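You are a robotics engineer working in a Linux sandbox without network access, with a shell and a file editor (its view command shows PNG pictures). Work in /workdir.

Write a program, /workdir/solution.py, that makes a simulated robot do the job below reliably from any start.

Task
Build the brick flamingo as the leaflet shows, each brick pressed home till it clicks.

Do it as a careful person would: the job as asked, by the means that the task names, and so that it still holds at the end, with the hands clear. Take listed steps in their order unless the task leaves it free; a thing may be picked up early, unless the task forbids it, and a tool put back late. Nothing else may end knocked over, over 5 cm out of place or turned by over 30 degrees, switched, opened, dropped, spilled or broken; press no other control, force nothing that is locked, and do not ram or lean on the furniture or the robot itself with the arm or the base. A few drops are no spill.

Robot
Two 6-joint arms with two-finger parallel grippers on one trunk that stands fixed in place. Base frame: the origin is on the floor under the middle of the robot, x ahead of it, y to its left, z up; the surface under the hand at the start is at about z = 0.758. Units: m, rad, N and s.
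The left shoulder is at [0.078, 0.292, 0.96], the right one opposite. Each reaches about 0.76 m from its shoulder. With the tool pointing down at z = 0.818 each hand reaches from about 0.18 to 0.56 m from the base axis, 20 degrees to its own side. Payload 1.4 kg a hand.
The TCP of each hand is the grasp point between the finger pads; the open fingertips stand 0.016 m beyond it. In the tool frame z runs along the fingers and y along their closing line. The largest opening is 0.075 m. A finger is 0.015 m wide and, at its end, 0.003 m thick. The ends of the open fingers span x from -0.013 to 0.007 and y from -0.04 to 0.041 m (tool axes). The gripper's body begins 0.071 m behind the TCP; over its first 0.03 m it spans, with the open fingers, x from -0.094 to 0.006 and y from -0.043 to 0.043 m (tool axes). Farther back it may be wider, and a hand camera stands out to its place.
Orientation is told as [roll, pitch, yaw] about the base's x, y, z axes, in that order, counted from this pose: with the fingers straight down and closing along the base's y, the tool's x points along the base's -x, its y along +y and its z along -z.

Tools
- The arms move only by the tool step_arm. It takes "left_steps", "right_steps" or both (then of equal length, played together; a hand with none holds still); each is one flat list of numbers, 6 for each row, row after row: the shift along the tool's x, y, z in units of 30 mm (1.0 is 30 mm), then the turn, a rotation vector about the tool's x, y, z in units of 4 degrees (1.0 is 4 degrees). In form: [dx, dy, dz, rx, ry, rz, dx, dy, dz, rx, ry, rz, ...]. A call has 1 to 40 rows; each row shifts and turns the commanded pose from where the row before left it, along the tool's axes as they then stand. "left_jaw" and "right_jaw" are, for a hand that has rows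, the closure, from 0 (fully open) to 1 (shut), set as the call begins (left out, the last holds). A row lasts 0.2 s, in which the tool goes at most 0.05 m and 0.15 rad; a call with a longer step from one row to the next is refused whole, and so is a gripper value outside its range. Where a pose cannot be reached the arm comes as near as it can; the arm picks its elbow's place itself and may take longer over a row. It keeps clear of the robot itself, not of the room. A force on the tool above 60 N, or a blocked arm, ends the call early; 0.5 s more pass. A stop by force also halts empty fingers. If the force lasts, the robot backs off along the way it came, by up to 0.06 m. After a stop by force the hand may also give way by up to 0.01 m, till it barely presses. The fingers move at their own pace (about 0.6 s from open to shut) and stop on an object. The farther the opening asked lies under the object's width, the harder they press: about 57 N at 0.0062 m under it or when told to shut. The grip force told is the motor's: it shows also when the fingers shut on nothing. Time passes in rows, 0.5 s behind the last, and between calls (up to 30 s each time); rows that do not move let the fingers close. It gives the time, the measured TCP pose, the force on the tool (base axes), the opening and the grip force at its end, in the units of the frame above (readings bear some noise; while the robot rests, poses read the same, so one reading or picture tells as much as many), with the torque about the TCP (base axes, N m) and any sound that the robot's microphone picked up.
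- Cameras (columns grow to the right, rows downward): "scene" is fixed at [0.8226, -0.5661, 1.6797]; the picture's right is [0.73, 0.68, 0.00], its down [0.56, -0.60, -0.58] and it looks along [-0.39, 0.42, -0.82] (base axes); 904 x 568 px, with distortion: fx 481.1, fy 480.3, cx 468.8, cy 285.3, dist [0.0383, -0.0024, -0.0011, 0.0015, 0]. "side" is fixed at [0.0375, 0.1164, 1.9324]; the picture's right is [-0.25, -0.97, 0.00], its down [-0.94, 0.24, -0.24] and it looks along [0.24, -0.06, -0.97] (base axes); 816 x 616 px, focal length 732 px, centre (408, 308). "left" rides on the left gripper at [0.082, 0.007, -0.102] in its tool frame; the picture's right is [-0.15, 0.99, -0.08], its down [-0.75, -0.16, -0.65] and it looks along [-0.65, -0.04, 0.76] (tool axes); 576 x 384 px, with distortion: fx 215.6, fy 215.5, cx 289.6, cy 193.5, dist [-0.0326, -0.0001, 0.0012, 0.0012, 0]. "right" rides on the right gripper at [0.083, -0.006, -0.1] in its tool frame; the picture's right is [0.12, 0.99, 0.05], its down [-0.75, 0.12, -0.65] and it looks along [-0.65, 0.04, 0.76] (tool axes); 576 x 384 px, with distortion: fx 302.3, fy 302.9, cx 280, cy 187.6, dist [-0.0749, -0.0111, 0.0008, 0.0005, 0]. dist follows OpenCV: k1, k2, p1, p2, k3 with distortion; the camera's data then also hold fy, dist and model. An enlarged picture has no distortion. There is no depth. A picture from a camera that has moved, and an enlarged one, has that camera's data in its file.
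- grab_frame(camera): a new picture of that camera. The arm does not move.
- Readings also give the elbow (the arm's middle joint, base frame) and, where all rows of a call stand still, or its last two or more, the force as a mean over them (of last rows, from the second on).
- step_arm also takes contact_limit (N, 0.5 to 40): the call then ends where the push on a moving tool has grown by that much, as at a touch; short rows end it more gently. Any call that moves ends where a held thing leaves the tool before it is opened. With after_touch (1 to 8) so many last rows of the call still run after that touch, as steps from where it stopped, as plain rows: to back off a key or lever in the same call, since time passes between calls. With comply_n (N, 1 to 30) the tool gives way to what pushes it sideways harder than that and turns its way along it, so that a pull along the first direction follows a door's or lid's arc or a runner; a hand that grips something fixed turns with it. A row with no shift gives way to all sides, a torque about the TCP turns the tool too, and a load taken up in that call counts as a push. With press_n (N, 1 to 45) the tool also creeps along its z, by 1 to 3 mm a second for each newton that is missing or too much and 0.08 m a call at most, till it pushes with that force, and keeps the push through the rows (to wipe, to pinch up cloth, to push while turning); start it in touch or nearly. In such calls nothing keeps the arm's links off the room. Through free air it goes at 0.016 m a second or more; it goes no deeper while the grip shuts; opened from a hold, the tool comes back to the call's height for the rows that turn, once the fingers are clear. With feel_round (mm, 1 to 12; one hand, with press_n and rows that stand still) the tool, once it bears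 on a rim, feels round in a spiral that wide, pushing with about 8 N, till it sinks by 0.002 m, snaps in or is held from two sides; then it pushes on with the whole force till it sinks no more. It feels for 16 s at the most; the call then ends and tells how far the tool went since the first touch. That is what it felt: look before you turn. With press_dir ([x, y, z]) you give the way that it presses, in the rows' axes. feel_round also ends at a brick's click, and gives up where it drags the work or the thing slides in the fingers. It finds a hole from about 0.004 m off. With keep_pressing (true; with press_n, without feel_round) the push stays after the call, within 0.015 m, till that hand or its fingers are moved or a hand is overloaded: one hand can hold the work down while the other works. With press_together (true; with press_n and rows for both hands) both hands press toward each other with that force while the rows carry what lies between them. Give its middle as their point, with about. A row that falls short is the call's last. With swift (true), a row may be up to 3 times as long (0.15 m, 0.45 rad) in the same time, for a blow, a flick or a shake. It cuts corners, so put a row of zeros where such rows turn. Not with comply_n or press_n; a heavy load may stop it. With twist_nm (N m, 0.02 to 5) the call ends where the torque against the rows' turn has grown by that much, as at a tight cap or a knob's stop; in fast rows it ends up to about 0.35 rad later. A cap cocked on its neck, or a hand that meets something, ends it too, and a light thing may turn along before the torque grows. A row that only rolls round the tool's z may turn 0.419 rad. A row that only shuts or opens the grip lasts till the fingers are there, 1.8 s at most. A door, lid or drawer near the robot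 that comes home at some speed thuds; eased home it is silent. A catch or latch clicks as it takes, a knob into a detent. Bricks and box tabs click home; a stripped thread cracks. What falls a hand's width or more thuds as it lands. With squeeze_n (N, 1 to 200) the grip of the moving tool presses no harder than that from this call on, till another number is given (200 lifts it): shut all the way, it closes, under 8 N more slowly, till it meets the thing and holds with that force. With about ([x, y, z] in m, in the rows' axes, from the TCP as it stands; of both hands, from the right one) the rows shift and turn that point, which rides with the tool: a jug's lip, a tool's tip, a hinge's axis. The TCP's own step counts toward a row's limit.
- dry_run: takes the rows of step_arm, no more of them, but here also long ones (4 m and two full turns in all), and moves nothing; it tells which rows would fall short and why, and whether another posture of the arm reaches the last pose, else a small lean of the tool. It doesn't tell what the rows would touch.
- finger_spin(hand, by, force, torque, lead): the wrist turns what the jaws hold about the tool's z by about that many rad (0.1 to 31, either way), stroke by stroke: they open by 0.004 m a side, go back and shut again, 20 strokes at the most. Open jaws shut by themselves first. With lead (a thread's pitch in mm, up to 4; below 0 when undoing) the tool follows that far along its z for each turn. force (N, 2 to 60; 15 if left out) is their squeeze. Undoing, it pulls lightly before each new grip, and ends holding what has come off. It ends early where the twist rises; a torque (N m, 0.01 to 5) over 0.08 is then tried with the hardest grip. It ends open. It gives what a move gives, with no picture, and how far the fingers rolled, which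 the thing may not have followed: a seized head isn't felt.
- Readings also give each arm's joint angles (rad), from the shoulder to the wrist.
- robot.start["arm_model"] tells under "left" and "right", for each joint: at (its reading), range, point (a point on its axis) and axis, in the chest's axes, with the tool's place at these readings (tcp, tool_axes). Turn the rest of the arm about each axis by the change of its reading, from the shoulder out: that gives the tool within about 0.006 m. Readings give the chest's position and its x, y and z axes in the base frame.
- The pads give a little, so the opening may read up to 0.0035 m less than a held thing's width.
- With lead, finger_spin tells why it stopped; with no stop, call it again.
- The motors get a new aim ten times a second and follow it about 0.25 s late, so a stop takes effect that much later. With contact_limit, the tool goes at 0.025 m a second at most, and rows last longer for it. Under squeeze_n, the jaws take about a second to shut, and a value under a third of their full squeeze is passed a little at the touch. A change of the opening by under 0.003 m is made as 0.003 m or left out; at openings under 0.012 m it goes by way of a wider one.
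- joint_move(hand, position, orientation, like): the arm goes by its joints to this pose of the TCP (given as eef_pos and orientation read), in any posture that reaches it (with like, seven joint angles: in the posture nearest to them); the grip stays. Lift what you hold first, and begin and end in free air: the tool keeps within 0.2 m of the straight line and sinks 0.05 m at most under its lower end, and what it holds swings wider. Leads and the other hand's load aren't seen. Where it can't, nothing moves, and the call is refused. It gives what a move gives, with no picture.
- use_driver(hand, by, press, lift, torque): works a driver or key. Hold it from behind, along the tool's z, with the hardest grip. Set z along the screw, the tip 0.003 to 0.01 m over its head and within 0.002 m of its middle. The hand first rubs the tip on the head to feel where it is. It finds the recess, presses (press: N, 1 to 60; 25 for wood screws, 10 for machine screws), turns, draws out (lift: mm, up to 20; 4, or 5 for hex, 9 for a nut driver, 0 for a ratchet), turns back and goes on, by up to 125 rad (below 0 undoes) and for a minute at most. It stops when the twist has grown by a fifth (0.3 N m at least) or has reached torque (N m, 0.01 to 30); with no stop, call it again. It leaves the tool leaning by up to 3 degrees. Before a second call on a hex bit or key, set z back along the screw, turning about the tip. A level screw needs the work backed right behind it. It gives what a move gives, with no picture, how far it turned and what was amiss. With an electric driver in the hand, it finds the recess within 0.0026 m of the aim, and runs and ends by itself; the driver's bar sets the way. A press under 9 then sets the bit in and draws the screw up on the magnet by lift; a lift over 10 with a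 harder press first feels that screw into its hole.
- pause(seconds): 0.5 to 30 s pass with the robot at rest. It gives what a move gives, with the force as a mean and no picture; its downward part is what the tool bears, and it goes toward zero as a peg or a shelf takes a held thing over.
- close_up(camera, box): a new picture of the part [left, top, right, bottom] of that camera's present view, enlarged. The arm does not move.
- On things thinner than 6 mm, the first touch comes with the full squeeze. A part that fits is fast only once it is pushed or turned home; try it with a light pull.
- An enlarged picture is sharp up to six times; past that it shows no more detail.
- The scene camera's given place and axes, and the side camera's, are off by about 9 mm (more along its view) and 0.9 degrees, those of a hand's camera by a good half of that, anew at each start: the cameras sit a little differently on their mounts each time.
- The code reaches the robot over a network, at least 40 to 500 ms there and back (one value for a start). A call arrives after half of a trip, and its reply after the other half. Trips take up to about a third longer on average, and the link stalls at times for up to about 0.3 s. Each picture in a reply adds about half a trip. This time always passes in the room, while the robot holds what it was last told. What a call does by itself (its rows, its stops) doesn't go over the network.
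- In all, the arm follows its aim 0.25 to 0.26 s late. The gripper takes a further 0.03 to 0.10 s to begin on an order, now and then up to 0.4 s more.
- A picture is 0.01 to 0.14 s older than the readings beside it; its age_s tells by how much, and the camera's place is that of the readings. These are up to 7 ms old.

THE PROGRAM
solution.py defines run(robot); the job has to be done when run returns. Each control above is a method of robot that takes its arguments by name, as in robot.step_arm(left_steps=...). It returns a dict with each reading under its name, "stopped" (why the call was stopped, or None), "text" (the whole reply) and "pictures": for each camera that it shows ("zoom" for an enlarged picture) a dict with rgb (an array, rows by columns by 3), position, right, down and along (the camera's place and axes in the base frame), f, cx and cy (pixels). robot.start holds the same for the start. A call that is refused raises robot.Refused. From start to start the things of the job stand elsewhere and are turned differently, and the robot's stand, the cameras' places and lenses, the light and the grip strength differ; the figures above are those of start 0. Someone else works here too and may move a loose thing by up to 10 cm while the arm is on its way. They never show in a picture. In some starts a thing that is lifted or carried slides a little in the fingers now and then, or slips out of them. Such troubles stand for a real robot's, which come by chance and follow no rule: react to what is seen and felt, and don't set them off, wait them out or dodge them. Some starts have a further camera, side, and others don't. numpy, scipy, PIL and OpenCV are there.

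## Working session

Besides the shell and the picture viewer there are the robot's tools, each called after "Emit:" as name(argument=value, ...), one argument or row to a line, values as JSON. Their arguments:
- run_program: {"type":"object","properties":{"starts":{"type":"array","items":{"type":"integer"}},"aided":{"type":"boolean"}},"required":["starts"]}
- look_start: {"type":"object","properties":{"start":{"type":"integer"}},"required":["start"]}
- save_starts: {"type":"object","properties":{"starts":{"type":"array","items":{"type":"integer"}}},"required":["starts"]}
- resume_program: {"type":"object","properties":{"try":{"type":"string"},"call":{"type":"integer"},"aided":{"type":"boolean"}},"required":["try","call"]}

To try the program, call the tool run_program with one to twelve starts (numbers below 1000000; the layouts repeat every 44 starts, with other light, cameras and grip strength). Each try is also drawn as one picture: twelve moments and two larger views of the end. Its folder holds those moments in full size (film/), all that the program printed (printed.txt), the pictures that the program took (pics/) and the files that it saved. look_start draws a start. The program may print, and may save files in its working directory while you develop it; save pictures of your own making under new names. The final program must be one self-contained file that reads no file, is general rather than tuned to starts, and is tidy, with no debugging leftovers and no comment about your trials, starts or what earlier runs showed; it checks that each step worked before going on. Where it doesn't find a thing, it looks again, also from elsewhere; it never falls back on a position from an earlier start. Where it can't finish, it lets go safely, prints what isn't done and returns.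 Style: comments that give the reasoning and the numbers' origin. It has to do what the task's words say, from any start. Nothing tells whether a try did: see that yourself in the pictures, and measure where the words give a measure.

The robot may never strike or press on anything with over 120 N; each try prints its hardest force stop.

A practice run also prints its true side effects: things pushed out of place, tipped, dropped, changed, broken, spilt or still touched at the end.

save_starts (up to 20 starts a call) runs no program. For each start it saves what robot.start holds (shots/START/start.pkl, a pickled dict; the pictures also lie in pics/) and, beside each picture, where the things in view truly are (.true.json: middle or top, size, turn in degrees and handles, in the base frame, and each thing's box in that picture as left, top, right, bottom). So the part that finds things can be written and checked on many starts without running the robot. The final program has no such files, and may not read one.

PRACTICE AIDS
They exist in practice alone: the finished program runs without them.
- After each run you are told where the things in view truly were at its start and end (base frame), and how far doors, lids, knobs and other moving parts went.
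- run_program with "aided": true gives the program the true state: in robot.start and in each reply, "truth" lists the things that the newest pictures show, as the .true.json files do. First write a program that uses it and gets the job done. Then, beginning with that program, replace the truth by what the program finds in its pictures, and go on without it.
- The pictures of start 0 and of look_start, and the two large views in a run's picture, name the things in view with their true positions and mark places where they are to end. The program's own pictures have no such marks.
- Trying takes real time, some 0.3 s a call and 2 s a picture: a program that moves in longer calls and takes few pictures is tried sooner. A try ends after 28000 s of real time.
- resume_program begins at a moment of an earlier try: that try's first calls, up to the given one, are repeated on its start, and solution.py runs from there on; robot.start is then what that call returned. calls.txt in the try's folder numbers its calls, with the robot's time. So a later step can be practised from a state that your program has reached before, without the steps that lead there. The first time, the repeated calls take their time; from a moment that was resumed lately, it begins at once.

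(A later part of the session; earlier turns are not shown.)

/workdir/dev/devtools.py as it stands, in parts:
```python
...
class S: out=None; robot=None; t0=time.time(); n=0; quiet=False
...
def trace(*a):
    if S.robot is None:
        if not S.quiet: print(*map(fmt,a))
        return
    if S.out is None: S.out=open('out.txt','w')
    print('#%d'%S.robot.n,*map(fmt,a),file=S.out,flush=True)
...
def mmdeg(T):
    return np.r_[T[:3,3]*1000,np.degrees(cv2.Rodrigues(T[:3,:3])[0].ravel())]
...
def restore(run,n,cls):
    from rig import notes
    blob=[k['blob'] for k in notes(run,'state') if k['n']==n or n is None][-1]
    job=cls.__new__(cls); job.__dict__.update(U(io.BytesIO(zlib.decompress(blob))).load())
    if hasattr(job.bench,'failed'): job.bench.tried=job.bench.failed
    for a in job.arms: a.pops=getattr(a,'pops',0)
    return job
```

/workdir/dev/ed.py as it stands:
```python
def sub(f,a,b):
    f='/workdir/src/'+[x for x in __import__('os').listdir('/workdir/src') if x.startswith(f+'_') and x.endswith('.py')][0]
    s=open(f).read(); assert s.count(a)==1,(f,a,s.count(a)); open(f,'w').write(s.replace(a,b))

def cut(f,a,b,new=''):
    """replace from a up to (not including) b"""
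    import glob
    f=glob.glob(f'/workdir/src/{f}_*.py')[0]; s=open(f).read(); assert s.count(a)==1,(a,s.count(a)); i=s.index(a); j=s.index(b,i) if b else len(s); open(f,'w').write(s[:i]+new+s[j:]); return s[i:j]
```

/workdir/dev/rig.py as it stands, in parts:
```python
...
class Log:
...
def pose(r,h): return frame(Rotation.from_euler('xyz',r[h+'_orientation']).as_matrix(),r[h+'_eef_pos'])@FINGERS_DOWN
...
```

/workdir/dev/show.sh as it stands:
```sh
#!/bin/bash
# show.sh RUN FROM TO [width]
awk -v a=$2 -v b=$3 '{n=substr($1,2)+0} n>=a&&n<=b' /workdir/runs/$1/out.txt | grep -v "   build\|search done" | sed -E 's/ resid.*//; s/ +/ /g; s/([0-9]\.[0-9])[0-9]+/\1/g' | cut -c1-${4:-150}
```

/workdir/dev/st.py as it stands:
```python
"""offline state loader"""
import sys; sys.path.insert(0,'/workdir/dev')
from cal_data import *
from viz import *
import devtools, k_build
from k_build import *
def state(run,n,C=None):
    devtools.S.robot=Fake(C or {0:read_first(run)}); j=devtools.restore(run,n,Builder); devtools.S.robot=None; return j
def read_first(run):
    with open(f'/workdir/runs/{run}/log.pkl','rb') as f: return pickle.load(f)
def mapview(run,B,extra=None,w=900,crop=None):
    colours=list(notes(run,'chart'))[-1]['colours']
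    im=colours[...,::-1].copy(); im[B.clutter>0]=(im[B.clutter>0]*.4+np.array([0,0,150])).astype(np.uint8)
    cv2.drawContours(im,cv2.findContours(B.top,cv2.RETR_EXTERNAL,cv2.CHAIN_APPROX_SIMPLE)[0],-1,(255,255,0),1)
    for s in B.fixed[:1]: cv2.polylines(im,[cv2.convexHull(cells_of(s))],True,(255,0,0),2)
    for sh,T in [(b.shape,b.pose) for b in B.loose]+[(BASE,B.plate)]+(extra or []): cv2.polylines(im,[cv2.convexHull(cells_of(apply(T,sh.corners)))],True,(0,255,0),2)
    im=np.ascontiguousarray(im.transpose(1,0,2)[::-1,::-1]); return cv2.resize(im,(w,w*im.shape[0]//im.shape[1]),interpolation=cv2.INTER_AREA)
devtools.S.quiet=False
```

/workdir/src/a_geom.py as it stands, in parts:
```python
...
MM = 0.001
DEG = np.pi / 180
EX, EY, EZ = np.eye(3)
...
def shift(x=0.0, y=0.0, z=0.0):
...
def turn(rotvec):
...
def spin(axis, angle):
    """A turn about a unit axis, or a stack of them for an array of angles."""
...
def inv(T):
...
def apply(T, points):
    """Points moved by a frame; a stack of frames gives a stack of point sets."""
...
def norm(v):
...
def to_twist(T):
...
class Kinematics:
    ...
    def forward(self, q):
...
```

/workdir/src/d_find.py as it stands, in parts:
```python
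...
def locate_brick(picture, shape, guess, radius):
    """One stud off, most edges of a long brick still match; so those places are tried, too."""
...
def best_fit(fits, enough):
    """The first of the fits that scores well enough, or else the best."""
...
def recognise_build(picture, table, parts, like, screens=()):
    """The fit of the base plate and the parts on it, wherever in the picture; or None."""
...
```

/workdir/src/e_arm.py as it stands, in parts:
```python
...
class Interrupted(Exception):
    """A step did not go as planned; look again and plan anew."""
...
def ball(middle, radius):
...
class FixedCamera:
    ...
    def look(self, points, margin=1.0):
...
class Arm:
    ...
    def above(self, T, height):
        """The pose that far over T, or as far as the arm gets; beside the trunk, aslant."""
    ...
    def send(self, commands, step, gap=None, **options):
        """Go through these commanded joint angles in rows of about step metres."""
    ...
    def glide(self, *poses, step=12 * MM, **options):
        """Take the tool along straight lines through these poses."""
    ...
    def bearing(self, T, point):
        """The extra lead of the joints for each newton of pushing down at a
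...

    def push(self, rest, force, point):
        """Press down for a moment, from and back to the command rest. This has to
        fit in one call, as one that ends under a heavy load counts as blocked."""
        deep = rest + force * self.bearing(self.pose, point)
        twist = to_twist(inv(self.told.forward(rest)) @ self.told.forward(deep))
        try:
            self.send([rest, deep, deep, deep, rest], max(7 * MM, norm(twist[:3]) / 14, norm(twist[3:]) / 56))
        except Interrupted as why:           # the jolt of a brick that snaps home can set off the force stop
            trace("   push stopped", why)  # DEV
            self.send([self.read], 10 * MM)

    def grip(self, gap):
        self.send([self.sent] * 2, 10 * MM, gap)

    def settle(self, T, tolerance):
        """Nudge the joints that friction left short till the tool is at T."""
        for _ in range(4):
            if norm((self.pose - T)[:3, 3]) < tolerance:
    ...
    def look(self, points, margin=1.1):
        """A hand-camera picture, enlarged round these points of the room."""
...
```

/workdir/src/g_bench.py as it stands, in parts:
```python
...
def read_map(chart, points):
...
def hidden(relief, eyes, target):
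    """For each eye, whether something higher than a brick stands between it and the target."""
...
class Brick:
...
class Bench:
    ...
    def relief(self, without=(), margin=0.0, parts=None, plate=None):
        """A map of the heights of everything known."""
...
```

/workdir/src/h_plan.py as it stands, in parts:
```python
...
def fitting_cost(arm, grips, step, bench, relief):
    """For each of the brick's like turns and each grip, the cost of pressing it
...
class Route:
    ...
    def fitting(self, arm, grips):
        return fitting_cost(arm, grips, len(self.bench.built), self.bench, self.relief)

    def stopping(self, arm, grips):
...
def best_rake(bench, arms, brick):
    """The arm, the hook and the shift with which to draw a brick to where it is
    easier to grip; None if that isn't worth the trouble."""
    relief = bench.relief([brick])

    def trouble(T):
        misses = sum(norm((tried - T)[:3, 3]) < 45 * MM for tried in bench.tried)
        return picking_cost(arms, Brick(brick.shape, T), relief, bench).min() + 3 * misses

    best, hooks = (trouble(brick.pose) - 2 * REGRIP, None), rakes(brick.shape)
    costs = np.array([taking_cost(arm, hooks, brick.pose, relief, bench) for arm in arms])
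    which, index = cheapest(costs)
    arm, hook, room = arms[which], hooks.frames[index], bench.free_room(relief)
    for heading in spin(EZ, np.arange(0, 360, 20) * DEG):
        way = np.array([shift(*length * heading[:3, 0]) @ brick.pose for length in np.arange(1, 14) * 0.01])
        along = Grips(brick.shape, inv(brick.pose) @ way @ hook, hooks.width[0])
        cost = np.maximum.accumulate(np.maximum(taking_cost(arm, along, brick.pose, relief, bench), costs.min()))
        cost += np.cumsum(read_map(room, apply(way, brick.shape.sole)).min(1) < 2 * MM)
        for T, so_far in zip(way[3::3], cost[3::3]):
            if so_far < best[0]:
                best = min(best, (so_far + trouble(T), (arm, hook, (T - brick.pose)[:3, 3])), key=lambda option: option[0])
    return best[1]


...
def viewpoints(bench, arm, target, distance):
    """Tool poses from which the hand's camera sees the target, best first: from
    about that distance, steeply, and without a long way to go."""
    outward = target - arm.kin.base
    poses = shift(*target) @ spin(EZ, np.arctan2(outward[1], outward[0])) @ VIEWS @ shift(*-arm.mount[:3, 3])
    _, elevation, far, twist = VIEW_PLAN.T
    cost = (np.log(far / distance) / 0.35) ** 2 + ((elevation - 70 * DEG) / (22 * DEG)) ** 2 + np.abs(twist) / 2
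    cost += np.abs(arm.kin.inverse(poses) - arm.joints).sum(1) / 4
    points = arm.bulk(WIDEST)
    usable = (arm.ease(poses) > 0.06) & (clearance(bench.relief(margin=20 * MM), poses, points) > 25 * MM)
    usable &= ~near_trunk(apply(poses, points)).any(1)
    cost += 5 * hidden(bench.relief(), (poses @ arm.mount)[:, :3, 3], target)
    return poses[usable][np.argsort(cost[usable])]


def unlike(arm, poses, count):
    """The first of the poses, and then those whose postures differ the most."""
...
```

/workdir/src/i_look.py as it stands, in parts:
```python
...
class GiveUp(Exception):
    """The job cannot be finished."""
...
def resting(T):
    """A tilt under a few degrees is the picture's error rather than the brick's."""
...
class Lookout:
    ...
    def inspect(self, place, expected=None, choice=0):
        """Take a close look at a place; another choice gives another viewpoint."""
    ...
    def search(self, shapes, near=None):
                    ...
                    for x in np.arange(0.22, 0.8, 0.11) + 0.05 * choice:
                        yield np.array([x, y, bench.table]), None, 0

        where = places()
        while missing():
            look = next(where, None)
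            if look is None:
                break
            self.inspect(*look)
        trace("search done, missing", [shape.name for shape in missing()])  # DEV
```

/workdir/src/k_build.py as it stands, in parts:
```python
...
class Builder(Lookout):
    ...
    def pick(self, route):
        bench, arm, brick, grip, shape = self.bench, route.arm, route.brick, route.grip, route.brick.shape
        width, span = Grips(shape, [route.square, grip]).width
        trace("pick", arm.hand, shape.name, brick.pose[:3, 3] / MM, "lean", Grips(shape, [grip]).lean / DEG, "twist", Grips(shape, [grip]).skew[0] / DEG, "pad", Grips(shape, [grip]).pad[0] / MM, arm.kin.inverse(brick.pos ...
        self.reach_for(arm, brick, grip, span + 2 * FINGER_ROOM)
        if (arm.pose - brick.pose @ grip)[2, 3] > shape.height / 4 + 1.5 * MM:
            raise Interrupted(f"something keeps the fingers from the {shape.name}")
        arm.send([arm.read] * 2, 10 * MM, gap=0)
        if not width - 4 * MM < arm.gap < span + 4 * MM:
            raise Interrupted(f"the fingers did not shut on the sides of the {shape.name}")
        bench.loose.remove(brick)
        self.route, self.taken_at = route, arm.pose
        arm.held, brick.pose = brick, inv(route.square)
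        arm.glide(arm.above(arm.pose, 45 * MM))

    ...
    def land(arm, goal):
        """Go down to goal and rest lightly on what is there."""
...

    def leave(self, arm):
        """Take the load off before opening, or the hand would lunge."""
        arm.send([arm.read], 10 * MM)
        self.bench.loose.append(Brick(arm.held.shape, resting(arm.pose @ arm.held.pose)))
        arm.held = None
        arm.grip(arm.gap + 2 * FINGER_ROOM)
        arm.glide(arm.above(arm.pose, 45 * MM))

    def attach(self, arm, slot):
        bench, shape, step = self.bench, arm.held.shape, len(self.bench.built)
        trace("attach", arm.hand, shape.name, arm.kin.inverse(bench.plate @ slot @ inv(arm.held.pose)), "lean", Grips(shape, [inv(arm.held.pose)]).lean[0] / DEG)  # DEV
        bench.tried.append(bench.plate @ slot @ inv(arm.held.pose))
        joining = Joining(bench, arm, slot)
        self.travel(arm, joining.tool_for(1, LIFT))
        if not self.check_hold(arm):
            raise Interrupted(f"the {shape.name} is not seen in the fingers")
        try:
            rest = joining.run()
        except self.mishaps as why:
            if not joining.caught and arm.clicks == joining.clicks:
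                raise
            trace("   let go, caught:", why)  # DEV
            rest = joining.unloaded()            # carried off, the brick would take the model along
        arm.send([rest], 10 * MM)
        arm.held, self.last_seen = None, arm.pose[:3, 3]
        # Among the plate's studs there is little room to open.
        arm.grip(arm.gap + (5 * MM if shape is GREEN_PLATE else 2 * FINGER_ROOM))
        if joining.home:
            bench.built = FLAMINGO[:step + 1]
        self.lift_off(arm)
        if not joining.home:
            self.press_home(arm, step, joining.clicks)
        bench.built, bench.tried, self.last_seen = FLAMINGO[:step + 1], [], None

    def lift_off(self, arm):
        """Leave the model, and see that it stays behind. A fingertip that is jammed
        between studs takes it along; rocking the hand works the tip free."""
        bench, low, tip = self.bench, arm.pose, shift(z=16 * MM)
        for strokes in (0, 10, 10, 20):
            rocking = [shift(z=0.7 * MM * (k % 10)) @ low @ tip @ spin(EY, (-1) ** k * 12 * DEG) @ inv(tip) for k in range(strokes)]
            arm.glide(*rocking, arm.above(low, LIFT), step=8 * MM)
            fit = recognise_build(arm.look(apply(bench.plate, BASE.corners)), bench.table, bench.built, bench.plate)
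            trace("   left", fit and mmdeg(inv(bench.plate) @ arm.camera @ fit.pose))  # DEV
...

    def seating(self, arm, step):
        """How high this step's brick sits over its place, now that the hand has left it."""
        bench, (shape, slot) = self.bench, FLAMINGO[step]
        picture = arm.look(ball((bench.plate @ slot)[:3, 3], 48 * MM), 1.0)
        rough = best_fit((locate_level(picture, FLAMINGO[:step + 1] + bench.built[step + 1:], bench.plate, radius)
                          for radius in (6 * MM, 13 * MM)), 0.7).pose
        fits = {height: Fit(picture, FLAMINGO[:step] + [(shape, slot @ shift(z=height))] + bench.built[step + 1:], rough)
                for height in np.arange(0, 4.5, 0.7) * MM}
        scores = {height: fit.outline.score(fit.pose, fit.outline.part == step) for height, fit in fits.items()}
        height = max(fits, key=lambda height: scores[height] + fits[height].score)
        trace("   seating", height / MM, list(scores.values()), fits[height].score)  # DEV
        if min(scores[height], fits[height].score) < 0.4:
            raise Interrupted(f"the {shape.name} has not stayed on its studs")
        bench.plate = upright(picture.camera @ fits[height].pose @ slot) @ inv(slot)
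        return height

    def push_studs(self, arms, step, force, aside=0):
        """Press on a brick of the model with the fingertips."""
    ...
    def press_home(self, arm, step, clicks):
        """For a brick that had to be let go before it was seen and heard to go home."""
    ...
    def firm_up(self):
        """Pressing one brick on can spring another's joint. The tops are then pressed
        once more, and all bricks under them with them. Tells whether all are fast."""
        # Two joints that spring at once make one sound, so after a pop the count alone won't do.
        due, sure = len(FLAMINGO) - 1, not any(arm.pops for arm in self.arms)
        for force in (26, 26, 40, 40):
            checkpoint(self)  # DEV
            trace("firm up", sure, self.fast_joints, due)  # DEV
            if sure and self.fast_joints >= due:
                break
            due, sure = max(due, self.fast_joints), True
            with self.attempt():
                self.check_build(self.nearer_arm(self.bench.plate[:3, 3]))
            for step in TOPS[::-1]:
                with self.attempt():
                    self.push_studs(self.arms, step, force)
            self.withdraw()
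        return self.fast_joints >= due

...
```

View /tmp/b.png

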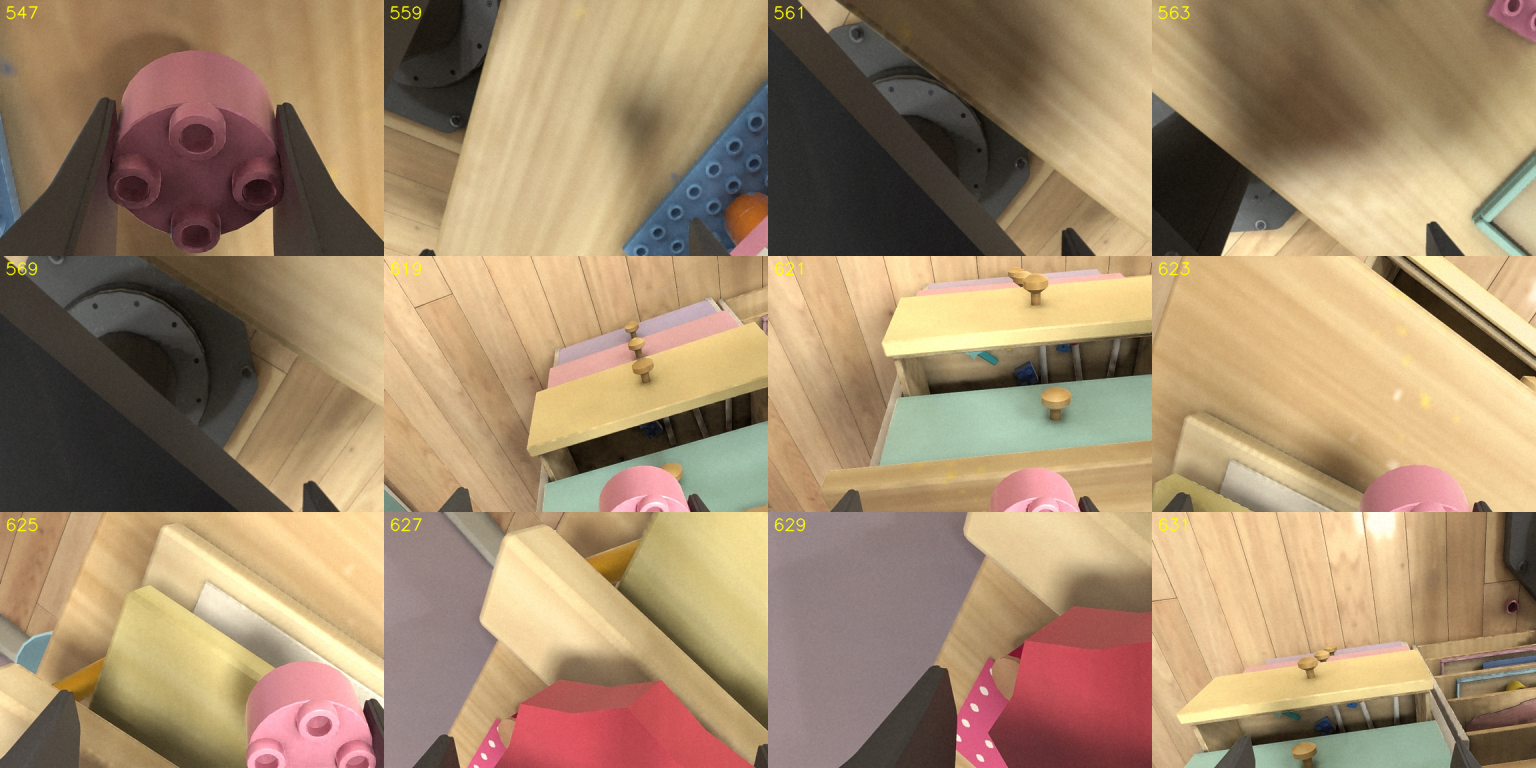

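```bash
cd /workdir && cat dev/use.sh | tail -12; dev/use.sh 031_start101 551; cat > solution.py <<'E'
import os; os.environ['OMP_NUM_THREADS']=os.environ['OPENBLAS_NUM_THREADS']='1'
import sys; sys.path.insert(0,'/workdir/dev')
from rig import Log
import devtools, cv2
from k_build import *
def run(robot):
    robot=devtools.S.robot=Log(robot)
    j=devtools.restore('031_start101',551,Builder)
    arm=j.arms[1]; brick=j.bench.loose[-1]; top=arm.pose; low=shift(z=-43*MM)@top; held=inv(low)@brick.pose
    def see(tag):
        p=arm.look(np.vstack([ball(brick.pose[:3,3],.035),ball(arm.pose[:3,3],.04)]),1.0)
        a=locate_brick(p,brick.shape,brick.pose,15*MM); b=locate_brick(p,brick.shape,arm.pose@held,25*MM)
        print(tag,'table',round(a.score,2),'hand',round(b.score,2),devtools.mmdeg(inv(held)@arm.mount@b.pose),arm.gap)
        return a.score>b.score
    if see('start'): return
    arm.grip(0); print(arm.gap); j.land(arm,low); arm.grip(50*MM); arm.glide(top)
    if see('regrip, open under load'): return
    tip=shift(z=16*MM)
    for axis,name in ((EY,'rock y'),(EX,'rock x'),(EZ,'twist')):
        arm.glide(*[shift(z=-4*MM+.7*MM*k)@low@tip@spin(axis,(-1)**k*12*DEG)@inv(tip) for k in range(10)],top,step=8*MM)
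        if see(name): return
E
grep -n "def restore" -A14 dev/devtools.py; grep -n "def mmdeg" dev/devtools.py
```

```text
cd /workdir
if [ -z "$1" ]; then B="    M.run(robot)"; else B="    robot.n=$2; devtools.restore('$1',$2,M.Builder).build()"; fi
cat > solution.py <<X
import os; os.environ['OMP_NUM_THREADS']=os.environ['OPENBLAS_NUM_THREADS']='1'
import sys; sys.path.insert(0,'/workdir/dev')
from rig import Log
import devtools, cv2, $(ls src/[a-z]_*.py | tail -1 | xargs basename | sed s/.py//) as M
cv2.setNumThreads(1)
def run(robot):
    robot=devtools.S.robot=Log(robot)
$B
X
34:def restore(run,n,cls):
35-    from rig import notes
36-    blob=[k['blob'] for k in notes(run,'state') if k['n']==n or n is None][-1]
37-    job=cls.__new__(cls); job.__dict__.update(U(io.BytesIO(zlib.decompress(blob))).load())
38-    if hasattr(job.bench,'failed'): job.bench.tried=job.bench.failed
39-    for a in job.arms: a.pops=getattr(a,'pops',0)
40-    return job
19:def mmdeg(T):
```

Emit:
resume_program(
  try="031_start101",
  call=551,
)

```text
start 101: the program ran to its end; ended at 939 s after 6 calls; force stops 0; side effects: none; picture: runs/032_start101/film.png
truly, at the start (base frame, m): light blue base plate middle [0.364, 0.142, 0.768], turned -91.0 degrees; light green two-by-two building plate middle [0.305, 0.362, 0.773], turned -2.0 degrees; orange round brick middle [0.239, 0.16, 0.774], turned -18.0 degrees; orange round brick middle [0.176, 0.558, 0.774], turned -121.0 degrees; orange round brick middle [0.507, -0.045, 0.779], turned 5.0 degrees; orange round brick middle [0.372, -0.385, 0.774], turned -177.0 degrees; pink two-by-six brick middle [0.463, 0.504, 0.776], turned -92.0 degrees; pink two-by-four brick middle [0.456, 0.024, 0.774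], turned -118.0 degrees; white two-by-two sloped brick middle [0.249, 0.057, 0.774], turned 156.0 degrees; pink round brick middle [0.268, 0.246, 0.782], turned 152.0 degrees; red two-by-two sloped brick middle [0.277, -0.019, 0.774], turned -130.0 degrees; pink round brick middle [0.44, -0.232, 0.779], turned -128.0 degrees; pink two-by-three brick middle [0.573, -0.37, 0.774], turned 129.0 degrees; white one-by-two brick middle [0.181, 0.264, 0.774], turned 125.0 degrees; black two-by-two sloped brick middle [0.467, 0.161, 0.774], turned -174.0 degrees; pink two-by-two building plate middle [0.378, 0.013, 0.768], turned 32.0 degrees
truly, at the end (base frame, m): light blue base plate middle [0.36, 0.137, 0.768], turned -91.0 degrees; light green two-by-two building plate middle [0.391, 0.073, 0.774], turned -91.0 degrees; orange round brick middle [0.36, 0.121, 0.781], turned 89.0 degrees; orange round brick middle [0.36, 0.121, 0.8], turned 89.0 degrees; orange round brick middle [0.36, 0.169, 0.781], turned 89.0 degrees; orange round brick middle [0.36, 0.169, 0.8], turned 89.0 degrees; pink two-by-six brick middle [0.36, 0.137, 0.819], turned 89.0 degrees; pink two-by-four brick middle [0.36, 0.153, 0.838], turned 89.0 degrees; white two-by-two sloped brick middle [0.359, 0.105, 0.838], turned -91.0 degrees; pink round brick middle [0.36, 0.169, 0.858], turned 89.0 degrees; red two-by-two sloped brick middle [0.36, 0.137, 0.858], turned -91.0 degrees; pink round brick middle [0.252, 0.094, 0.774], turned -135.0 degrees; pink two-by-three brick middle [0.573, -0.37, 0.774], turned 129.0 degrees; white one-by-two brick middle [0.181, 0.264, 0.774], turned 125.0 degrees; black two-by-two sloped brick middle [0.352, 0.437, 0.779], turned -90.0 degrees; pink two-by-two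 building plate middle [0.378, 0.013, 0.768], turned 32.0 degrees
start table 0.17 hand 0.82 [ 6.74 -4.78 -0.17  1.2   0.84  0.19] 0.0451
0.0309
regrip, open under load table 0.77 hand 0.26 [ 14.73   2.06 -21.01  -7.61 -10.65   4.7 ] 0.05
```

```bash
cd /workdir && python3 - <<'E'
import sys; sys.path.insert(0,'dev')
from ed import *
cut('k','    def leave(self, arm):','    def attach(self','''    def let_go(self, arm, room, rise):
        """Open the jaws by room and lift the hand off; rise() tells how far the work has
        come along. What clings to a finger is set down and let go once more, and
        rocking the hand frees a fingertip that is jammed between studs."""
        low, gap, tip = arm.pose, arm.gap + room, shift(z=16 * MM)
        for strokes in (0, 0, 10, 10, 20):
            arm.grip(gap)
            rocking = [shift(z=0.7 * MM * (k % 10)) @ low @ tip @ spin(EY, (-1) ** k * 12 * DEG) @ inv(tip)
                       for k in range(strokes)]
            arm.glide(*rocking, arm.above(low, LIFT), step=8 * MM)
            if rise() < LIFT / 3:
                return
            trace("   CLINGS")  # DEV
            arm.glide(low, step=8 * MM)
            arm.grip(0)
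            self.land(arm, low)
        raise GiveUp("a brick sticks to the fingers")

    def leave(self, arm):
        shape, held = arm.held.shape, arm.held.pose
        place = arm.pose @ held

        def rise():
            picture = arm.look(ball(apply(arm.pose @ held, shape.middle), shape.reach + 20 * MM), 1.0)
            fit = best_fit((locate_brick(picture, shape, T, 12 * MM) for T in (place, arm.pose @ held)), 0.65)
            trace("   left brick", fit.score, mmdeg(inv(place) @ arm.camera @ fit.pose))  # DEV
            return (arm.camera @ fit.pose - place)[2, 3] if fit.score > 0.5 else 0

        arm.send([arm.read], 10 * MM)            # opened under a load, the hand would lunge
        self.bench.loose.append(Brick(shape, resting(place)))
        arm.held = None
        self.let_go(arm, 2 * FINGER_ROOM, rise)

''')
cut('k','''        # Among the plate's studs there is little room to open.''','    def seating(self','''        if joining.home:
            bench.built = FLAMINGO[:step + 1]
        # Among the plate's studs there is little room to open.
        self.let_go(arm, 5 * MM if shape is GREEN_PLATE else 2 * FINGER_ROOM, lambda: self.model_rise(arm))
        if not joining.home:
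            self.press_home(arm, step, joining.clicks)
        bench.built, bench.tried, self.last_seen = FLAMINGO[:step + 1], [], None

    def model_rise(self, arm):
        bench = self.bench
        fit = recognise_build(arm.look(apply(bench.plate, BASE.corners)), bench.table, bench.built, bench.plate)
        trace("   left", fit and mmdeg(inv(bench.plate) @ arm.camera @ fit.pose))  # DEV
        return (arm.camera @ fit.pose - bench.plate)[2, 3] if fit else 0

''')
sub('k','''        arm.send([arm.read] * 2, 10 * MM, gap=0)
        if not width - 4 * MM < arm.gap < span + 4 * MM:
            raise Interrupted(f"the fingers did not shut on the sides of the {shape.name}")
        bench.loose.remove(brick)
        self.route, self.taken_at = route, arm.pose
        arm.held, brick.pose = brick, inv(route.square)
''','''        # Where the fingers catch a tray's rim along with the brick, they try again higher up.
        for higher in np.arange(0, 11, 2) * MM:
            arm.send([arm.read] * 2, 10 * MM, gap=0)
            if arm.gap < span + 3 * MM:
                break
            trace("   too wide", arm.gap / MM, (arm.pose - brick.pose @ grip)[:3, 3] / MM)  # DEV
            arm.grip(span + 2 * FINGER_ROOM)
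            arm.settle(shift(z=higher + 2 * MM) @ brick.pose @ grip, 0.8 * MM)
        if not width - 4 * MM < arm.gap < span + 3 * MM:
            raise Interrupted(f"the fingers did not shut on the sides of the {shape.name}")
        bench.loose.remove(brick)
        self.route, self.taken_at = route, arm.pose
        arm.held, brick.pose = brick, inv(shift(z=higher) @ route.square)
''')
sub('h','''        return fitting_cost(arm, grips, len(self.bench.built), self.bench, self.relief)
''','''        shallow = np.maximum(grips.pad[:, 2] - BRICK_HEIGHT - 2 * MM, 0)      # held by its very top
        return fitting_cost(arm, grips, len(self.bench.built), self.bench, self.relief) + (shallow / (0.7 * MM)) ** 2
''')
sub('h','''        cost += np.cumsum(read_map(room, apply(way, brick.shape.sole)).min(1) < 2 * MM)
''','''        cost += np.cumsum(read_map(room, apply(way, brick.shape.sole)).min(1) < 2 * MM)
        # Drawn by its top, a brick tips over unless its sole reaches well ahead of the studs.
        ahead = brick.shape.studs.centres.mean(0) + 14 * MM * (inv(brick.pose) @ heading)[:2, 0]
        cost += 30 * (np.abs(ahead) > brick.shape.half).any()
''')
sub('h','''    cost += 5 * hidden(bench.relief(), (poses @ arm.mount)[:, :3, 3], target)
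    return poses''','''    cost += 5 * hidden(bench.relief(), (poses @ arm.mount)[:, :3, 3], target)
    # Taller things, which aren't mapped, stand toward the table's ends.
    _, y, z = np.moveaxis(apply(poses, points), -1, 0)
    cost += (np.minimum(np.abs(y) - 0.45, bench.table + 0.26 - z).max(1).clip(0) / (25 * MM)) ** 2
    return poses''')
sub('i','''            self.inspect(*look)
        trace(''','''            with contextlib.suppress(*self.mishaps):     # the other places may still be seen
                self.inspect(*look)
        trace(''')
E
grep -h "^#.* pick \|   hold" runs/03[01]_*/out.txt | awk '/pick/{n=$4" "$5; t=$0; sub(/.*twist /,"",t); sub(/ .*/,"",t); f=1; next} f{print n, t, $NF; f=0}' | sort | awk '{k=$1" "$2" "int($3); if(!(k in a)||$4>a[k])a[k]=$4; if(!(k in b)||$4<b[k])b[k]=$4} END{for(k in a)print k,b[k],a[k]}' | sort
cat > dev/pops.py <<'E'
import sys,re,glob
for d in sorted(sum((glob.glob(f'/workdir/runs/{a}*') for a in sys.argv[1:]),[])):
    L=open(d+'/out.txt').read().split('\n'); step=0; att=''
    for i,l in enumerate(L):
        if ' BUILT' in l: step=int(l.split()[-1])
        if ' attach ' in l: att=' '.join(l.split()[3:5])+' lean '+l.split()[-1]
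        if 'HEARD' in l and 'pop' in l:
            sq=lambda s: re.sub(r'(\d\.\d)\d+',r'\1',re.sub(r' +',' ',re.sub(r'slip.*?\]|measure \S+ \S+|resid.*|^#\d+| F .*','',s)))[:70]
            print(d.split('/')[-1].replace('start',''),step+1,att,l.split('HEARD')[1],'|',sq(L[i+1])[:48],'|',sq(L[i+2]))
E
python3 dev/pops.py 028 030 031 | grep -v "^030_47"
```

```text
black slope 0 30.4 31
black slope 14 32.3 32.3
green 2x2 0 30.4 30.8
orange round 0 30.2 31.1
pink 2x2 0 30.4 31
pink 2x3 0 30.6 46.9
pink 2x4 0 30.3 63.6
pink 2x6 0 30.4 31.3
pink 2x6 14 30.7 30.7
pink 2x6 15 31.1 33
pink round 0 30.1 31.1
red slope 0 30.2 31
red slope 28 30.8 30.8
white 1x2 0 14.4 31
white slope 0 30.4 31
white slope 15 33.7 33.7
028_15 13 pink 2x3 lean 9.48  pop |  hold 0.8 [0.2 0.8 -1.3 0.6 0.1 0.0] 14.3 |  deliver [1.5 inf] inf
028_24 2 orange round lean 0.238  click, pop |  press 12 click |  off [0.1 -0.0 0.1 0.2 0.1 -0.1] place [0.9 -0.1 0.4 0.0]
028_47 2 orange round lean 0.456  click, pop |  press 12 click |  off [-0.1 0.1 0.2 -0.2 0.0 -0.0] place [-0.2 0.1 0.2 0.1]
028_47 15 pink 2x2 lean 10.8  pop |  BUILT 15 |  -- state, built 15 t 1786 cpu 117
028_48 9 pink round lean 0.423  click, pop, click |  press 26 click |  off [-0.0 -0.1 -0.1 0.3 0.1 0.1] place [-0.2 -0.0 -0.1 -0.0]
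028_48 13 white 1x2 lean 29.5  pop |  press 26  |  off [-1.2 -0.5 3.5 -0.1 -0.9 0.1] place [0.7 -0.0 0.3 0.1]
028_69 11 pink round lean 18.8  pop |  landed |  off [-0.0 -0.2 3.1 -0.2 0.2 0.0] place [-1.0 -0.2 -0.3 -0.0]
028_70 1 green 2x2 lean 0.449  click, pop |  press 26 click |  off [-0.0 0.0 0.2 -0.0 0.4 0.2] place [0.0 0.1 0.0 -0.0]
030_1 13 pink 2x3 lean 10.7  pop |  hold 0.8 [0.6 -0.0 2.4 0.7 0.3 0.3] 30.9 |  deliver [inf 3.1] inf
030_10 13 pink 2x3 lean 0.364  pop |  hold 0.7 [-0.0 -0.1 0.8 -0.3 -0.3 0.1] 30.9 |  deliver [inf 0.7] inf
030_12 7 white slope lean 10.1  click, pop |  press 26 click |  off [0.7 0.2 0.4 0.2 -0.6 -0.6] place [-0.7 0.8 0.5 -0.2]
030_23 10 red slope lean 0.0668  click, pop, click |  press 26 click |  off [-0.2 0.1 0.3 -0.3 0.1 0.2] place [0.1 -0.0 0.2 -0.0]
030_23 13 white 1x2 lean 1  click, pop |  press 26 click |  off [0.2 -0.6 -1.0 0.7 0.1 -0.4] place [0.2 -0.4 0.3 0.1]
030_27 15 pink 2x2 lean 10.8  pop, click |  build ((0.8 0.8) (0.5 0.4) (0.3 0.1) (0.2 0.1)  |  left [-0.5 0.0 0.4 0.1 0.2 0.0]Traceback (most recent call last):
  File "/workdir/dev/pops.py", line 9, in <module>
    print(d.split('/')[-1].replace('start',''),step+1,att,l.split('HEARD')[1],'|',sq(L[i+1])[:48],'|',sq(L[i+2]))
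                                                                                                         ~^^^^^
IndexError: list index out of range
```

```bash
cd /workdir && sed -i "s/L=open(d+'\/out.txt').read().split('\\\\n')/L=open(d+'\/out.txt').read().split('\\\\n')+['','']/" dev/pops.py && python3 dev/pops.py 030_start7 031 027; for r in "028_start15" "030_start1" "030_start10" "031_start92"; do n=$(grep "HEARD pop" runs/$r/out.txt | head -1 | sed -E 's/#([0-9]+).*/\1/'); echo $r $n; dev/show.sh $r $((n-12)) $n 170 | grep "pick\|settled\|down\|HEARD"; done
```

```text
030_7 1 green 2x2 lean 20.2  click, pop |  press 12 click |  off [0.0 0.0 0.1 -0.1 -0.2 -0.0] place [0.7 -0.7 0.2 0.1]
031_92 11 pink round lean 0.114  pop |  landed |  off [-0.1 0.0 2.8 0.1 -0.0 0.1] place [0.4 0.1 -0.2 0.0]
031_94 7 white slope lean 30.5  click, pop |  press 12 click |  off [0.2 -0.0 0.0 -0.1 -0.0 0.0] place [-0.5 -0.2 0.6 -0.0]
031_94 16 pink 2x2 lean 20.2  pop |  top press 26 0 [-0.9 1.7 3.6 0.2 -0.8 0.3] |  top seen 0.8 5 [-2.1 -1.4 -0.1 -0.3 -0.3 0.1]
031_96 14 black slope lean 11.2  click, pop |  press 26 click |  off [-0.2 0.1 -0.6 0.1 -0.3 0.1] place [-0.1 0.3 -0.1 0.0]
031_96 16 pink 2x2 lean 10.7  pop, click |  top press 26 1 [2.1 -0.7 1.0 0.4 -0.1 -0.2] |  top seen 0.8 5 [-1.6 -0.3 2.5 -0.2 0.5 0.6]
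031_97 10 red slope lean 20.2  click, pop |  press 40 click |  off [-0.1 -0.1 0.0 0.3 0.5 0.3] place [0.0 -0.2 0.3 0.0]
031_97 13 white 1x2 lean 0.818  click, pop |  press 40 click |  off [0.1 -1.1 -0.9 0.4 0.0 -0.4] place [-0.2 -0.0 -0.0 0.2]
028_start15 633
#624 pick right white 1x2 brick [367 56 767] lean [10] twist 0 pad [0.0 0.0 21] [0.8 0.8 -0.2 -0.7 0.1 0.5]
#628 down 0.8 [0.6 -2.8 -1.1] [-4.5 3.0 5.5]
#632 settled [0.3 0.4 1.4]
#633 HEARD pop
030_start1 655
#646 pick left white 1x2 brick [532 393 761] lean [10] twist 0 pad [0.0 0.0 14] [0.2 0.9 -0.3 -0.7 0.0 0.1]
#650 down 0.7 [-0.3 -0.9 -2.0] [-1.5 -0.0 4.4]
#654 settled [-0.8 0.3 -2.5]
#655 HEARD pop
030_start10 591
#583 pick left white 1x2 brick [384 14 764] lean [0.0] twist 0 pad [0.0 0.0 13] [-0.6 0.9 -0.3 -0.5 0.0 -0.0]
#587 down 0.8 [1.3 2.0 -0.8] [-0.5 -1.2 3.5]
#590 settled [0.2 -1.1 -0.0]
#591 HEARD pop
031_start92 794
#794 HEARD pop
```

```bash
cd /workdir && python3 - <<'E'
import sys; sys.path.insert(0,'dev')
from ed import *
cut('e','    def push(self, rest, force, point):','    def grip(self','''    def push(self, rest, force, point):
        """Press down for a moment, from and back to the command rest. This has to fit in one
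        call, as one that ends under a heavy load counts as blocked. A joint may click
        and spring again in the same push, which is then repeated."""
        for force in np.linspace(force, max(force, 0.7 * force + 13), 3):
            deep, clicks, pops = rest + force * self.bearing(self.pose, point), self.clicks, self.pops
            twist = to_twist(inv(self.told.forward(rest)) @ self.told.forward(deep))
            try:
                self.send([rest, deep, deep, deep, rest], max(7 * MM, norm(twist[:3]) / 14, norm(twist[3:]) / 56))
            except Interrupted as why:       # the jolt of a brick that snaps home can set off the force stop
                trace("   push stopped", why)  # DEV
                self.send([self.read], 10 * MM)
            if not 0 < self.clicks - clicks <= self.pops - pops:
                return
            trace("   push again")  # DEV

''')
sub('k','''        for force in (26, 26, 40, 40):
''','''        # Two bricks share the top plate's load, so the later rounds press over each of them in turn.
        for force, aside in (26, 0), (34, -8), (34, 8), (42, -8), (42, 8), (42, 0):
''')
sub('k','''                    self.push_studs(self.arms, step, force)
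''','''                    self.push_studs(self.arms, step, force, aside)
''')
E
grep -n "state" runs/031_start96/out.txt | tail -5 | cut -c1-80; grep -n "state" runs/031_start105/out.txt | sed -n 10,13p | cut -c1-80;  grep -n "state" runs/031_start101/out.txt | sed -n 12,16p | cut -c1-80; dev/use.sh 031_start105 441; python3 -c "
import sys; sys.path.insert(0,'dev')
from st import *"
```

```text
671:#1163 -- state, built 14 t 2160 cpu 197
733:#1230 -- state, built 15 t 2435 cpu 210
749:#1270 -- state, built 15 t 2536 cpu 214
764:#1307 -- state, built 15 t 2630 cpu 217
779:#1345 -- state, built 15 t 2723 cpu 219
256:#374 -- state, built 7 t 797 cpu 82.8
288:#409 -- state, built 8 t 905 cpu 88.4
316:#441 -- state, built 9 t 987 cpu 93.4
324:#452 -- state, built 9 t 998 cpu 94.1
330:#475 -- state, built 8 t 1005 cpu 86.1
356:#503 -- state, built 9 t 1078 cpu 91.5
384:#535 -- state, built 10 t 1183 cpu 98.5
396:#551 -- state, built 10 t 1214 cpu 100
402:#557 -- state, built 10 t 1230 cpu 101
```

Emit:
resume_program(
  try="031_start105",
  call=441,
)

```text
start 105: the program ran to its end; ended at 1202 s after 238 calls; force stops 0; side effects: none; picture: runs/033_start105/film.png
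truly, at the start (base frame, m): light blue base plate middle [0.385, 0.043, 0.775], turned -63.0 degrees; light green two-by-two building plate middle [0.336, 0.287, 0.78], turned -105.0 degrees; orange round brick middle [0.188, 0.321, 0.781], turned 97.0 degrees; orange round brick middle [0.237, 0.173, 0.781], turned 2.0 degrees; orange round brick middle [0.296, -0.023, 0.781], turned 152.0 degrees; orange round brick middle [0.331, -0.117, 0.781], turned 76.0 degrees; pink two-by-six brick middle [0.581, 0.437, 0.781], turned -94.0 degrees; pink two-by-four brick middle [0.55, -0.067, 0.781], turned -15.0 degrees; white two-by-two sloped brick middle [0.271, 0.069, 0.781], turned 127.0 degrees; pink round brick middle [0.276, 0.52, 0.781], turned -178.0 degrees; red two-by-two sloped brick middle [0.459, -0.105, 0.781], turned 14.0 degrees; pink round brick middle [0.368, -0.399, 0.781], turned 100.0 degrees; pink two-by-three brick middle [0.524, 0.046, 0.781], turned 118.0 degrees; white one-by-two brick middle [0.343, 0.541, 0.781], turned 96.0 degrees; black two-by-two sloped brick middle [0.329, 0.22, 0.786], turned -123.0 degrees; pink two-by-two building plate middle [0.614, -0.43, 0.775], turned -107.0 degrees
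truly, at the end (base frame, m): light blue base plate middle [0.38, 0.046, 0.775], turned -63.0 degrees; light green two-by-two building plate middle [0.438, 0.003, 0.781], turned -63.0 degrees; orange round brick middle [0.366, 0.074, 0.807], turned -64.0 degrees; orange round brick middle [0.388, 0.031, 0.807], turned -63.0 degrees; orange round brick middle [0.387, 0.031, 0.788], turned 27.0 degrees; orange round brick middle [0.366, 0.074, 0.788], turned -63.0 degrees; pink two-by-six brick middle [0.38, 0.046, 0.826], turned 117.0 degrees; pink two-by-four brick middle [0.373, 0.06, 0.845], turned 117.0 degrees; white two-by-two sloped brick middle [0.395, 0.017, 0.845], turned -63.0 degrees; pink round brick middle [0.366, 0.074, 0.884], turned 27.0 degrees; red two-by-two sloped brick middle [0.38, 0.046, 0.865], turned -63.0 degrees; pink round brick middle [0.366, 0.074, 0.864], turned 117.0 degrees; pink two-by-three brick middle [0.362, 0.082, 0.903], turned 117.0 degrees; white one-by-two brick middle [0.37, 0.067, 0.922], turned 26.0 degrees; black two-by-two sloped brick middle [0.359, 0.089, 0.922], turned 117.0 degrees; pink two-by-two building plate middle [0.366, 0.074, 0.935], turned -64.0 degrees
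```

```bash
cd /workdir; dev/show.sh 033_start105 441 480 150 | grep -v "state\|measure\|hover" | head -24; dev/use.sh 031_start96 1307
```

```text
#441 plan (2.8)
#441 pick right red slope [459 -107 770] lean [0.0] twist 0 pad [-3.0 0.0 20] [0.4 1.0 -0.5 -0.5 -0.0 -0.1]
#443 again red slope 0.7 True [1.0 0.8 0.5] 0.4 ((red slope 126)) 126
#445 down 0.9 [-0.8 0.6 -1.3] [0.3 -0.6 4.5]
#449 settled [-0.2 0.3 1.3]
#452 hold 0.9 [0.1 0.3 -1.2 0.4 0.3 0.7] 30.3
#452 deliver [1.0] inf
#454 attach right red slope [0.7 0.8 -0.5 -0.2 -0.0 -1.8] lean 0.5
#456 hold 1.0 [0.0 -0.2 -0.0 -0.2 0.0 -0.3] 30.3
#464 landed
#466 press 12 click
#471 left [-0.4 0.4 0.3 0.3 -0.1 -0.0]
#471 BUILT 10
#471 plan (0.9)
#471 pick left pink round brick [272 521 770] lean [0.0] twist 0 pad [0.0 0.0 13] [0.9 0.4 0.4 -0.9 -0.0 0.7]
#475 again pink round brick 0.7 True [1.0 0.0 -0.5] 0.5 ((pink round brick 107)) 107
#477 down 0.7 [0.5 -1.0 -0.4] [-1.3 -0.7 2.4]
```

Emit:
resume_program(
  try="031_start96",
  call=1307,
)

```text
start 96: the program ran to its end; ended at 2511 s after 239 calls; force stops 0; side effects: none; picture: runs/034_start96/film.png
truly, at the start (base frame, m): light blue base plate middle [0.542, 0.07, 0.759], turned -80.0 degrees; light green two-by-two building plate middle [0.454, -0.213, 0.764], turned 22.0 degrees; orange round brick middle [0.531, 0.572, 0.766], turned -59.0 degrees; orange round brick middle [0.334, 0.415, 0.766], turned -37.0 degrees; orange round brick middle [0.371, -0.233, 0.766], turned 160.0 degrees; orange round brick middle [0.409, -0.319, 0.771], turned 106.0 degrees; pink two-by-six brick middle [0.581, 0.404, 0.771], turned 93.0 degrees; pink two-by-four brick middle [0.643, -0.437, 0.766], turned -28.0 degrees; white two-by-two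 sloped brick middle [0.485, 0.206, 0.766], turned 144.0 degrees; pink round brick middle [0.371, 0.548, 0.766], turned 96.0 degrees; red two-by-two sloped brick middle [0.39, 0.007, 0.766], turned -117.0 degrees; pink round brick middle [0.369, -0.092, 0.766], turned 14.0 degrees; pink two-by-three brick middle [0.459, -0.138, 0.771], turned 165.0 degrees; white one-by-two brick middle [0.544, 0.207, 0.766], turned 22.0 degrees; black two-by-two sloped brick middle [0.399, 0.136, 0.766], turned 41.0 degrees; pink two-by-two building plate middle [0.489, 0.407, 0.764], turned 5.0 degrees
truly, at the end (base frame, m): light blue base plate middle [0.47, 0.095, 0.759], turned -80.0 degrees; light green two-by-two building plate middle [0.512, 0.037, 0.766], turned 9.0 degrees; orange round brick middle [0.465, 0.126, 0.791], turned 100.0 degrees; orange round brick middle [0.465, 0.126, 0.772], turned 10.0 degrees; orange round brick middle [0.473, 0.079, 0.772], turned 10.0 degrees; orange round brick middle [0.473, 0.079, 0.792], turned 100.0 degrees; pink two-by-six brick middle [0.47, 0.095, 0.811], turned 100.0 degrees; pink two-by-four brick middle [0.467, 0.111, 0.83], turned 100.0 degrees; white two-by-two sloped brick middle [0.475, 0.063, 0.83], turned -80.0 degrees; pink round brick middle [0.464, 0.126, 0.868], turned -170.0 degrees; red two-by-two sloped brick middle [0.47, 0.095, 0.849], turned -80.0 degrees; pink round brick middle [0.464, 0.126, 0.849], turned -170.0 degrees; pink two-by-three brick middle [0.463, 0.134, 0.888], turned -80.0 degrees; white one-by-two brick middle [0.465, 0.118, 0.907], turned 10.0 degrees; black two-by-two sloped brick middle [0.461, 0.142, 0.907], turned 100.0 degrees; pink two-by-two building plate middle [0.464, 0.126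, 0.92], turned 10.0 degrees
All bricks are on, but a joint may be loose: not every one was heard to click home.
```

```bash
cd /workdir; dev/show.sh 034_start96 1307 1600 110 | grep "firm\|top press\|HEARD\|INTERR\|again" | cut -c1-70 | head -50; dev/show.sh 031_start96 1150 1240 150 | grep -v "state\|hover\|hold" | grep -B1 -A1 "press\|HEARD" | sed -E 's/slip.*\] place/pl/' | tail -32
```

```text
#1307 firm up False 14 15
#1317 top press 26 0 [1.6 0.0 3.5 -0.0 0.3 -0.1]
#1328 top press 26 0 [-4.8 -2.9 1.9 0.6 -0.6 0.0]
#1335 top press 26 0 [2.3 -0.3 2.0 0.4 0.4 -0.2]
#1346 top press 26 0 [-1.1 -0.7 2.9 0.2 0.3 -0.3]
#1349 firm up True 14 15
#1359 top press 34 0 [5.0 1.0 5.6 -0.4 1.2 0.3]
#1370 top press 34 0 [-2.6 -1.2 1.4 -0.0 -0.3 -0.2]
#1379 top press 34 0 [-0.5 0.4 1.7 0.1 0.0 0.0]
#1390 top press 34 0 [-2.2 -2.1 3.3 0.3 -0.4 -0.1]
#1393 firm up True 14 15
#1402 top press 34 0 [1.6 -1.2 2.3 0.1 0.0 -0.3]
#1412 top press 34 0 [-2.7 -1.5 1.2 0.0 -0.2 0.3]
#1421 top press 34 0 [0.3 0.0 1.0 0.4 0.1 -0.0]
#1432 top press 34 0 [0.9 0.2 -0.2 -0.4 0.0 0.2]
#1435 firm up True 14 15
#1443 top press 42 0 [6.6 0.6 5.1 0.0 0.7 0.3]
#1455 top press 42 0 [2.3 -2.5 0.2 0.0 1.5 0.0]
#1464 top press 42 0 [-0.6 0.3 4.6 0.1 -0.2 0.0]
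#1473 top press 42 0 [1.4 2.3 -3.3 -0.8 0.4 -0.3]
#1476 firm up True 14 15
#1483 top press 42 0 [2.5 -0.2 2.3 -0.5 -0.3 0.1]
#1490 top press 42 0 [0.6 1.1 1.9 -0.1 -0.1 -0.2]
#1499 top press 42 0 [0.6 0.6 0.8 -0.0 -0.1 -0.0]
#1507 top press 42 0 [1.2 -0.4 -1.5 -0.4 0.3 0.0]
#1510 firm up True 14 15
#1519 top press 42 0 [-0.5 0.4 5.8 -0.4 -0.4 -0.3]
#1525 top press 42 0 [-1.7 3.0 1.8 -0.3 -0.3 -0.2]
#1532 top press 42 0 [0.3 -0.3 1.3 0.5 0.4 0.0]
#1543 top press 42 0 [-2.5 -0.1 3.0 0.2 -0.2 -0.1]
#1155 measure 0.7 0.7 off [-0.2 0.1 2.9 -0.0 -0.1 0.1] pl [-0.2 -0.6 -0.0 -0.0] F 2.1
#1156 press 12 
#1157 measure 0.7 0.7 off [-0.0 0.1 0.5 0.0 -0.1 0.1] pl [0.2 -0.1 0.4 -0.0] F 2.3
#1158 HEARD click, pop
#1158 press 26 click
#1159 measure 0.7 0.7 off [-0.2 0.1 -0.6 0.1 -0.3 0.1] pl [-0.1 0.3 -0.1 0.0] F 2.5
--
#1190 measure 0.8 0.7 off [0.2 -0.7 5.3 0.2 0.0 0.0] pl [0.3 0.3 0.1 -0.0] F 5.1
#1191 press 12 
#1192 measure 0.7 0.7 off [0.2 -0.6 5.3 0.5 0.3 -0.3] pl [-0.7 -1.0 0.0 0.1] F 8.2
#1193 press 26 
#1194 measure 0.7 0.7 off [-0.0 -0.7 4.9 0.7 0.2 -0.3] pl [0.8 0.8 -0.0 -0.0] F 1.4
--
#1206 measure 0.8 0.7 off [0.2 1.3 5.2 0.1 0.0 0.1] pl [0.1 0.0 -0.4 -0.0] F 1.4
#1207 press 12 
#1208 measure 0.7 0.7 off [0.1 1.4 5.2 0.4 0.4 -0.3] pl [-0.3 -0.4 0.3 0.1] F 5.6
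--
#1218 measure 0.8 0.7 off [0.9 -0.3 5.8 0.0 0.2 -0.1] pl [-0.1 -0.2 -0.4 0.0] F 4.1
#1219 press 12 
#1220 measure 0.7 0.7 off [1.0 -0.2 5.7 0.4 0.6 -0.2] pl [-0.0 -0.0 0.1 0.0] F 6.1
#1221 press 26 
#1222 measure 0.6 0.7 off [1.0 0.1 1.6 0.4 -0.1 -0.5] pl [0.0 -0.0 -0.0 0.1] F 4
#1223 press 40 click
#1224 measure 0.7 0.7 off [1.2 0.0 1.0 0.2 0.0 -0.5] pl [-0.0 -0.2 0.2 -0.1] F 1.3
--
#1239 top settled 15 left 0.8 20 [0.1 0.0 0.0 -0.0 0.0 0.1]
#1240 HEARD pop, click
#1240 top press 26 1 [2.1 -0.7 1.0 0.4 -0.1 -0.2]
```

```bash
cd /workdir && python3 - <<'E'
import sys; sys.path.insert(0,'dev')
from ed import *
sub('e','''call, as one that ends under a heavy load counts as blocked. A joint may click
        and spring again in the same push, which is then repeated."""''','''call, as one that ends under a heavy load counts as blocked. A push in
        which a joint springs, often the one that has just clicked, is repeated."""''')
sub('e','''            if not 0 < self.clicks - clicks <= self.pops - pops:
''','''            if self.pops == pops or self.clicks - clicks > self.pops - pops:
''')
sub('k','(26, 0), (34, -8), (34, 8), (42, -8), (42, 8), (42, 0):','(26, 0), (38, -8), (38, 8), (42, 0):')
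E
cat > solution.py <<'E'
import os; os.environ['OMP_NUM_THREADS']=os.environ['OPENBLAS_NUM_THREADS']='1'
import sys; sys.path.insert(0,'/workdir/dev')
from rig import Log
import devtools, cv2
from k_build import *
def run(robot):
    robot=devtools.S.robot=Log(robot)
    j=devtools.restore('031_start101',551,Builder)
    arm=j.arms[1]; brick=j.bench.loose.pop(); low=shift(z=-43*MM)@arm.pose
    arm.glide(low); arm.held=Brick(brick.shape,inv(low)@brick.pose); j.leave(arm)
E
```

```text
(no output)
```

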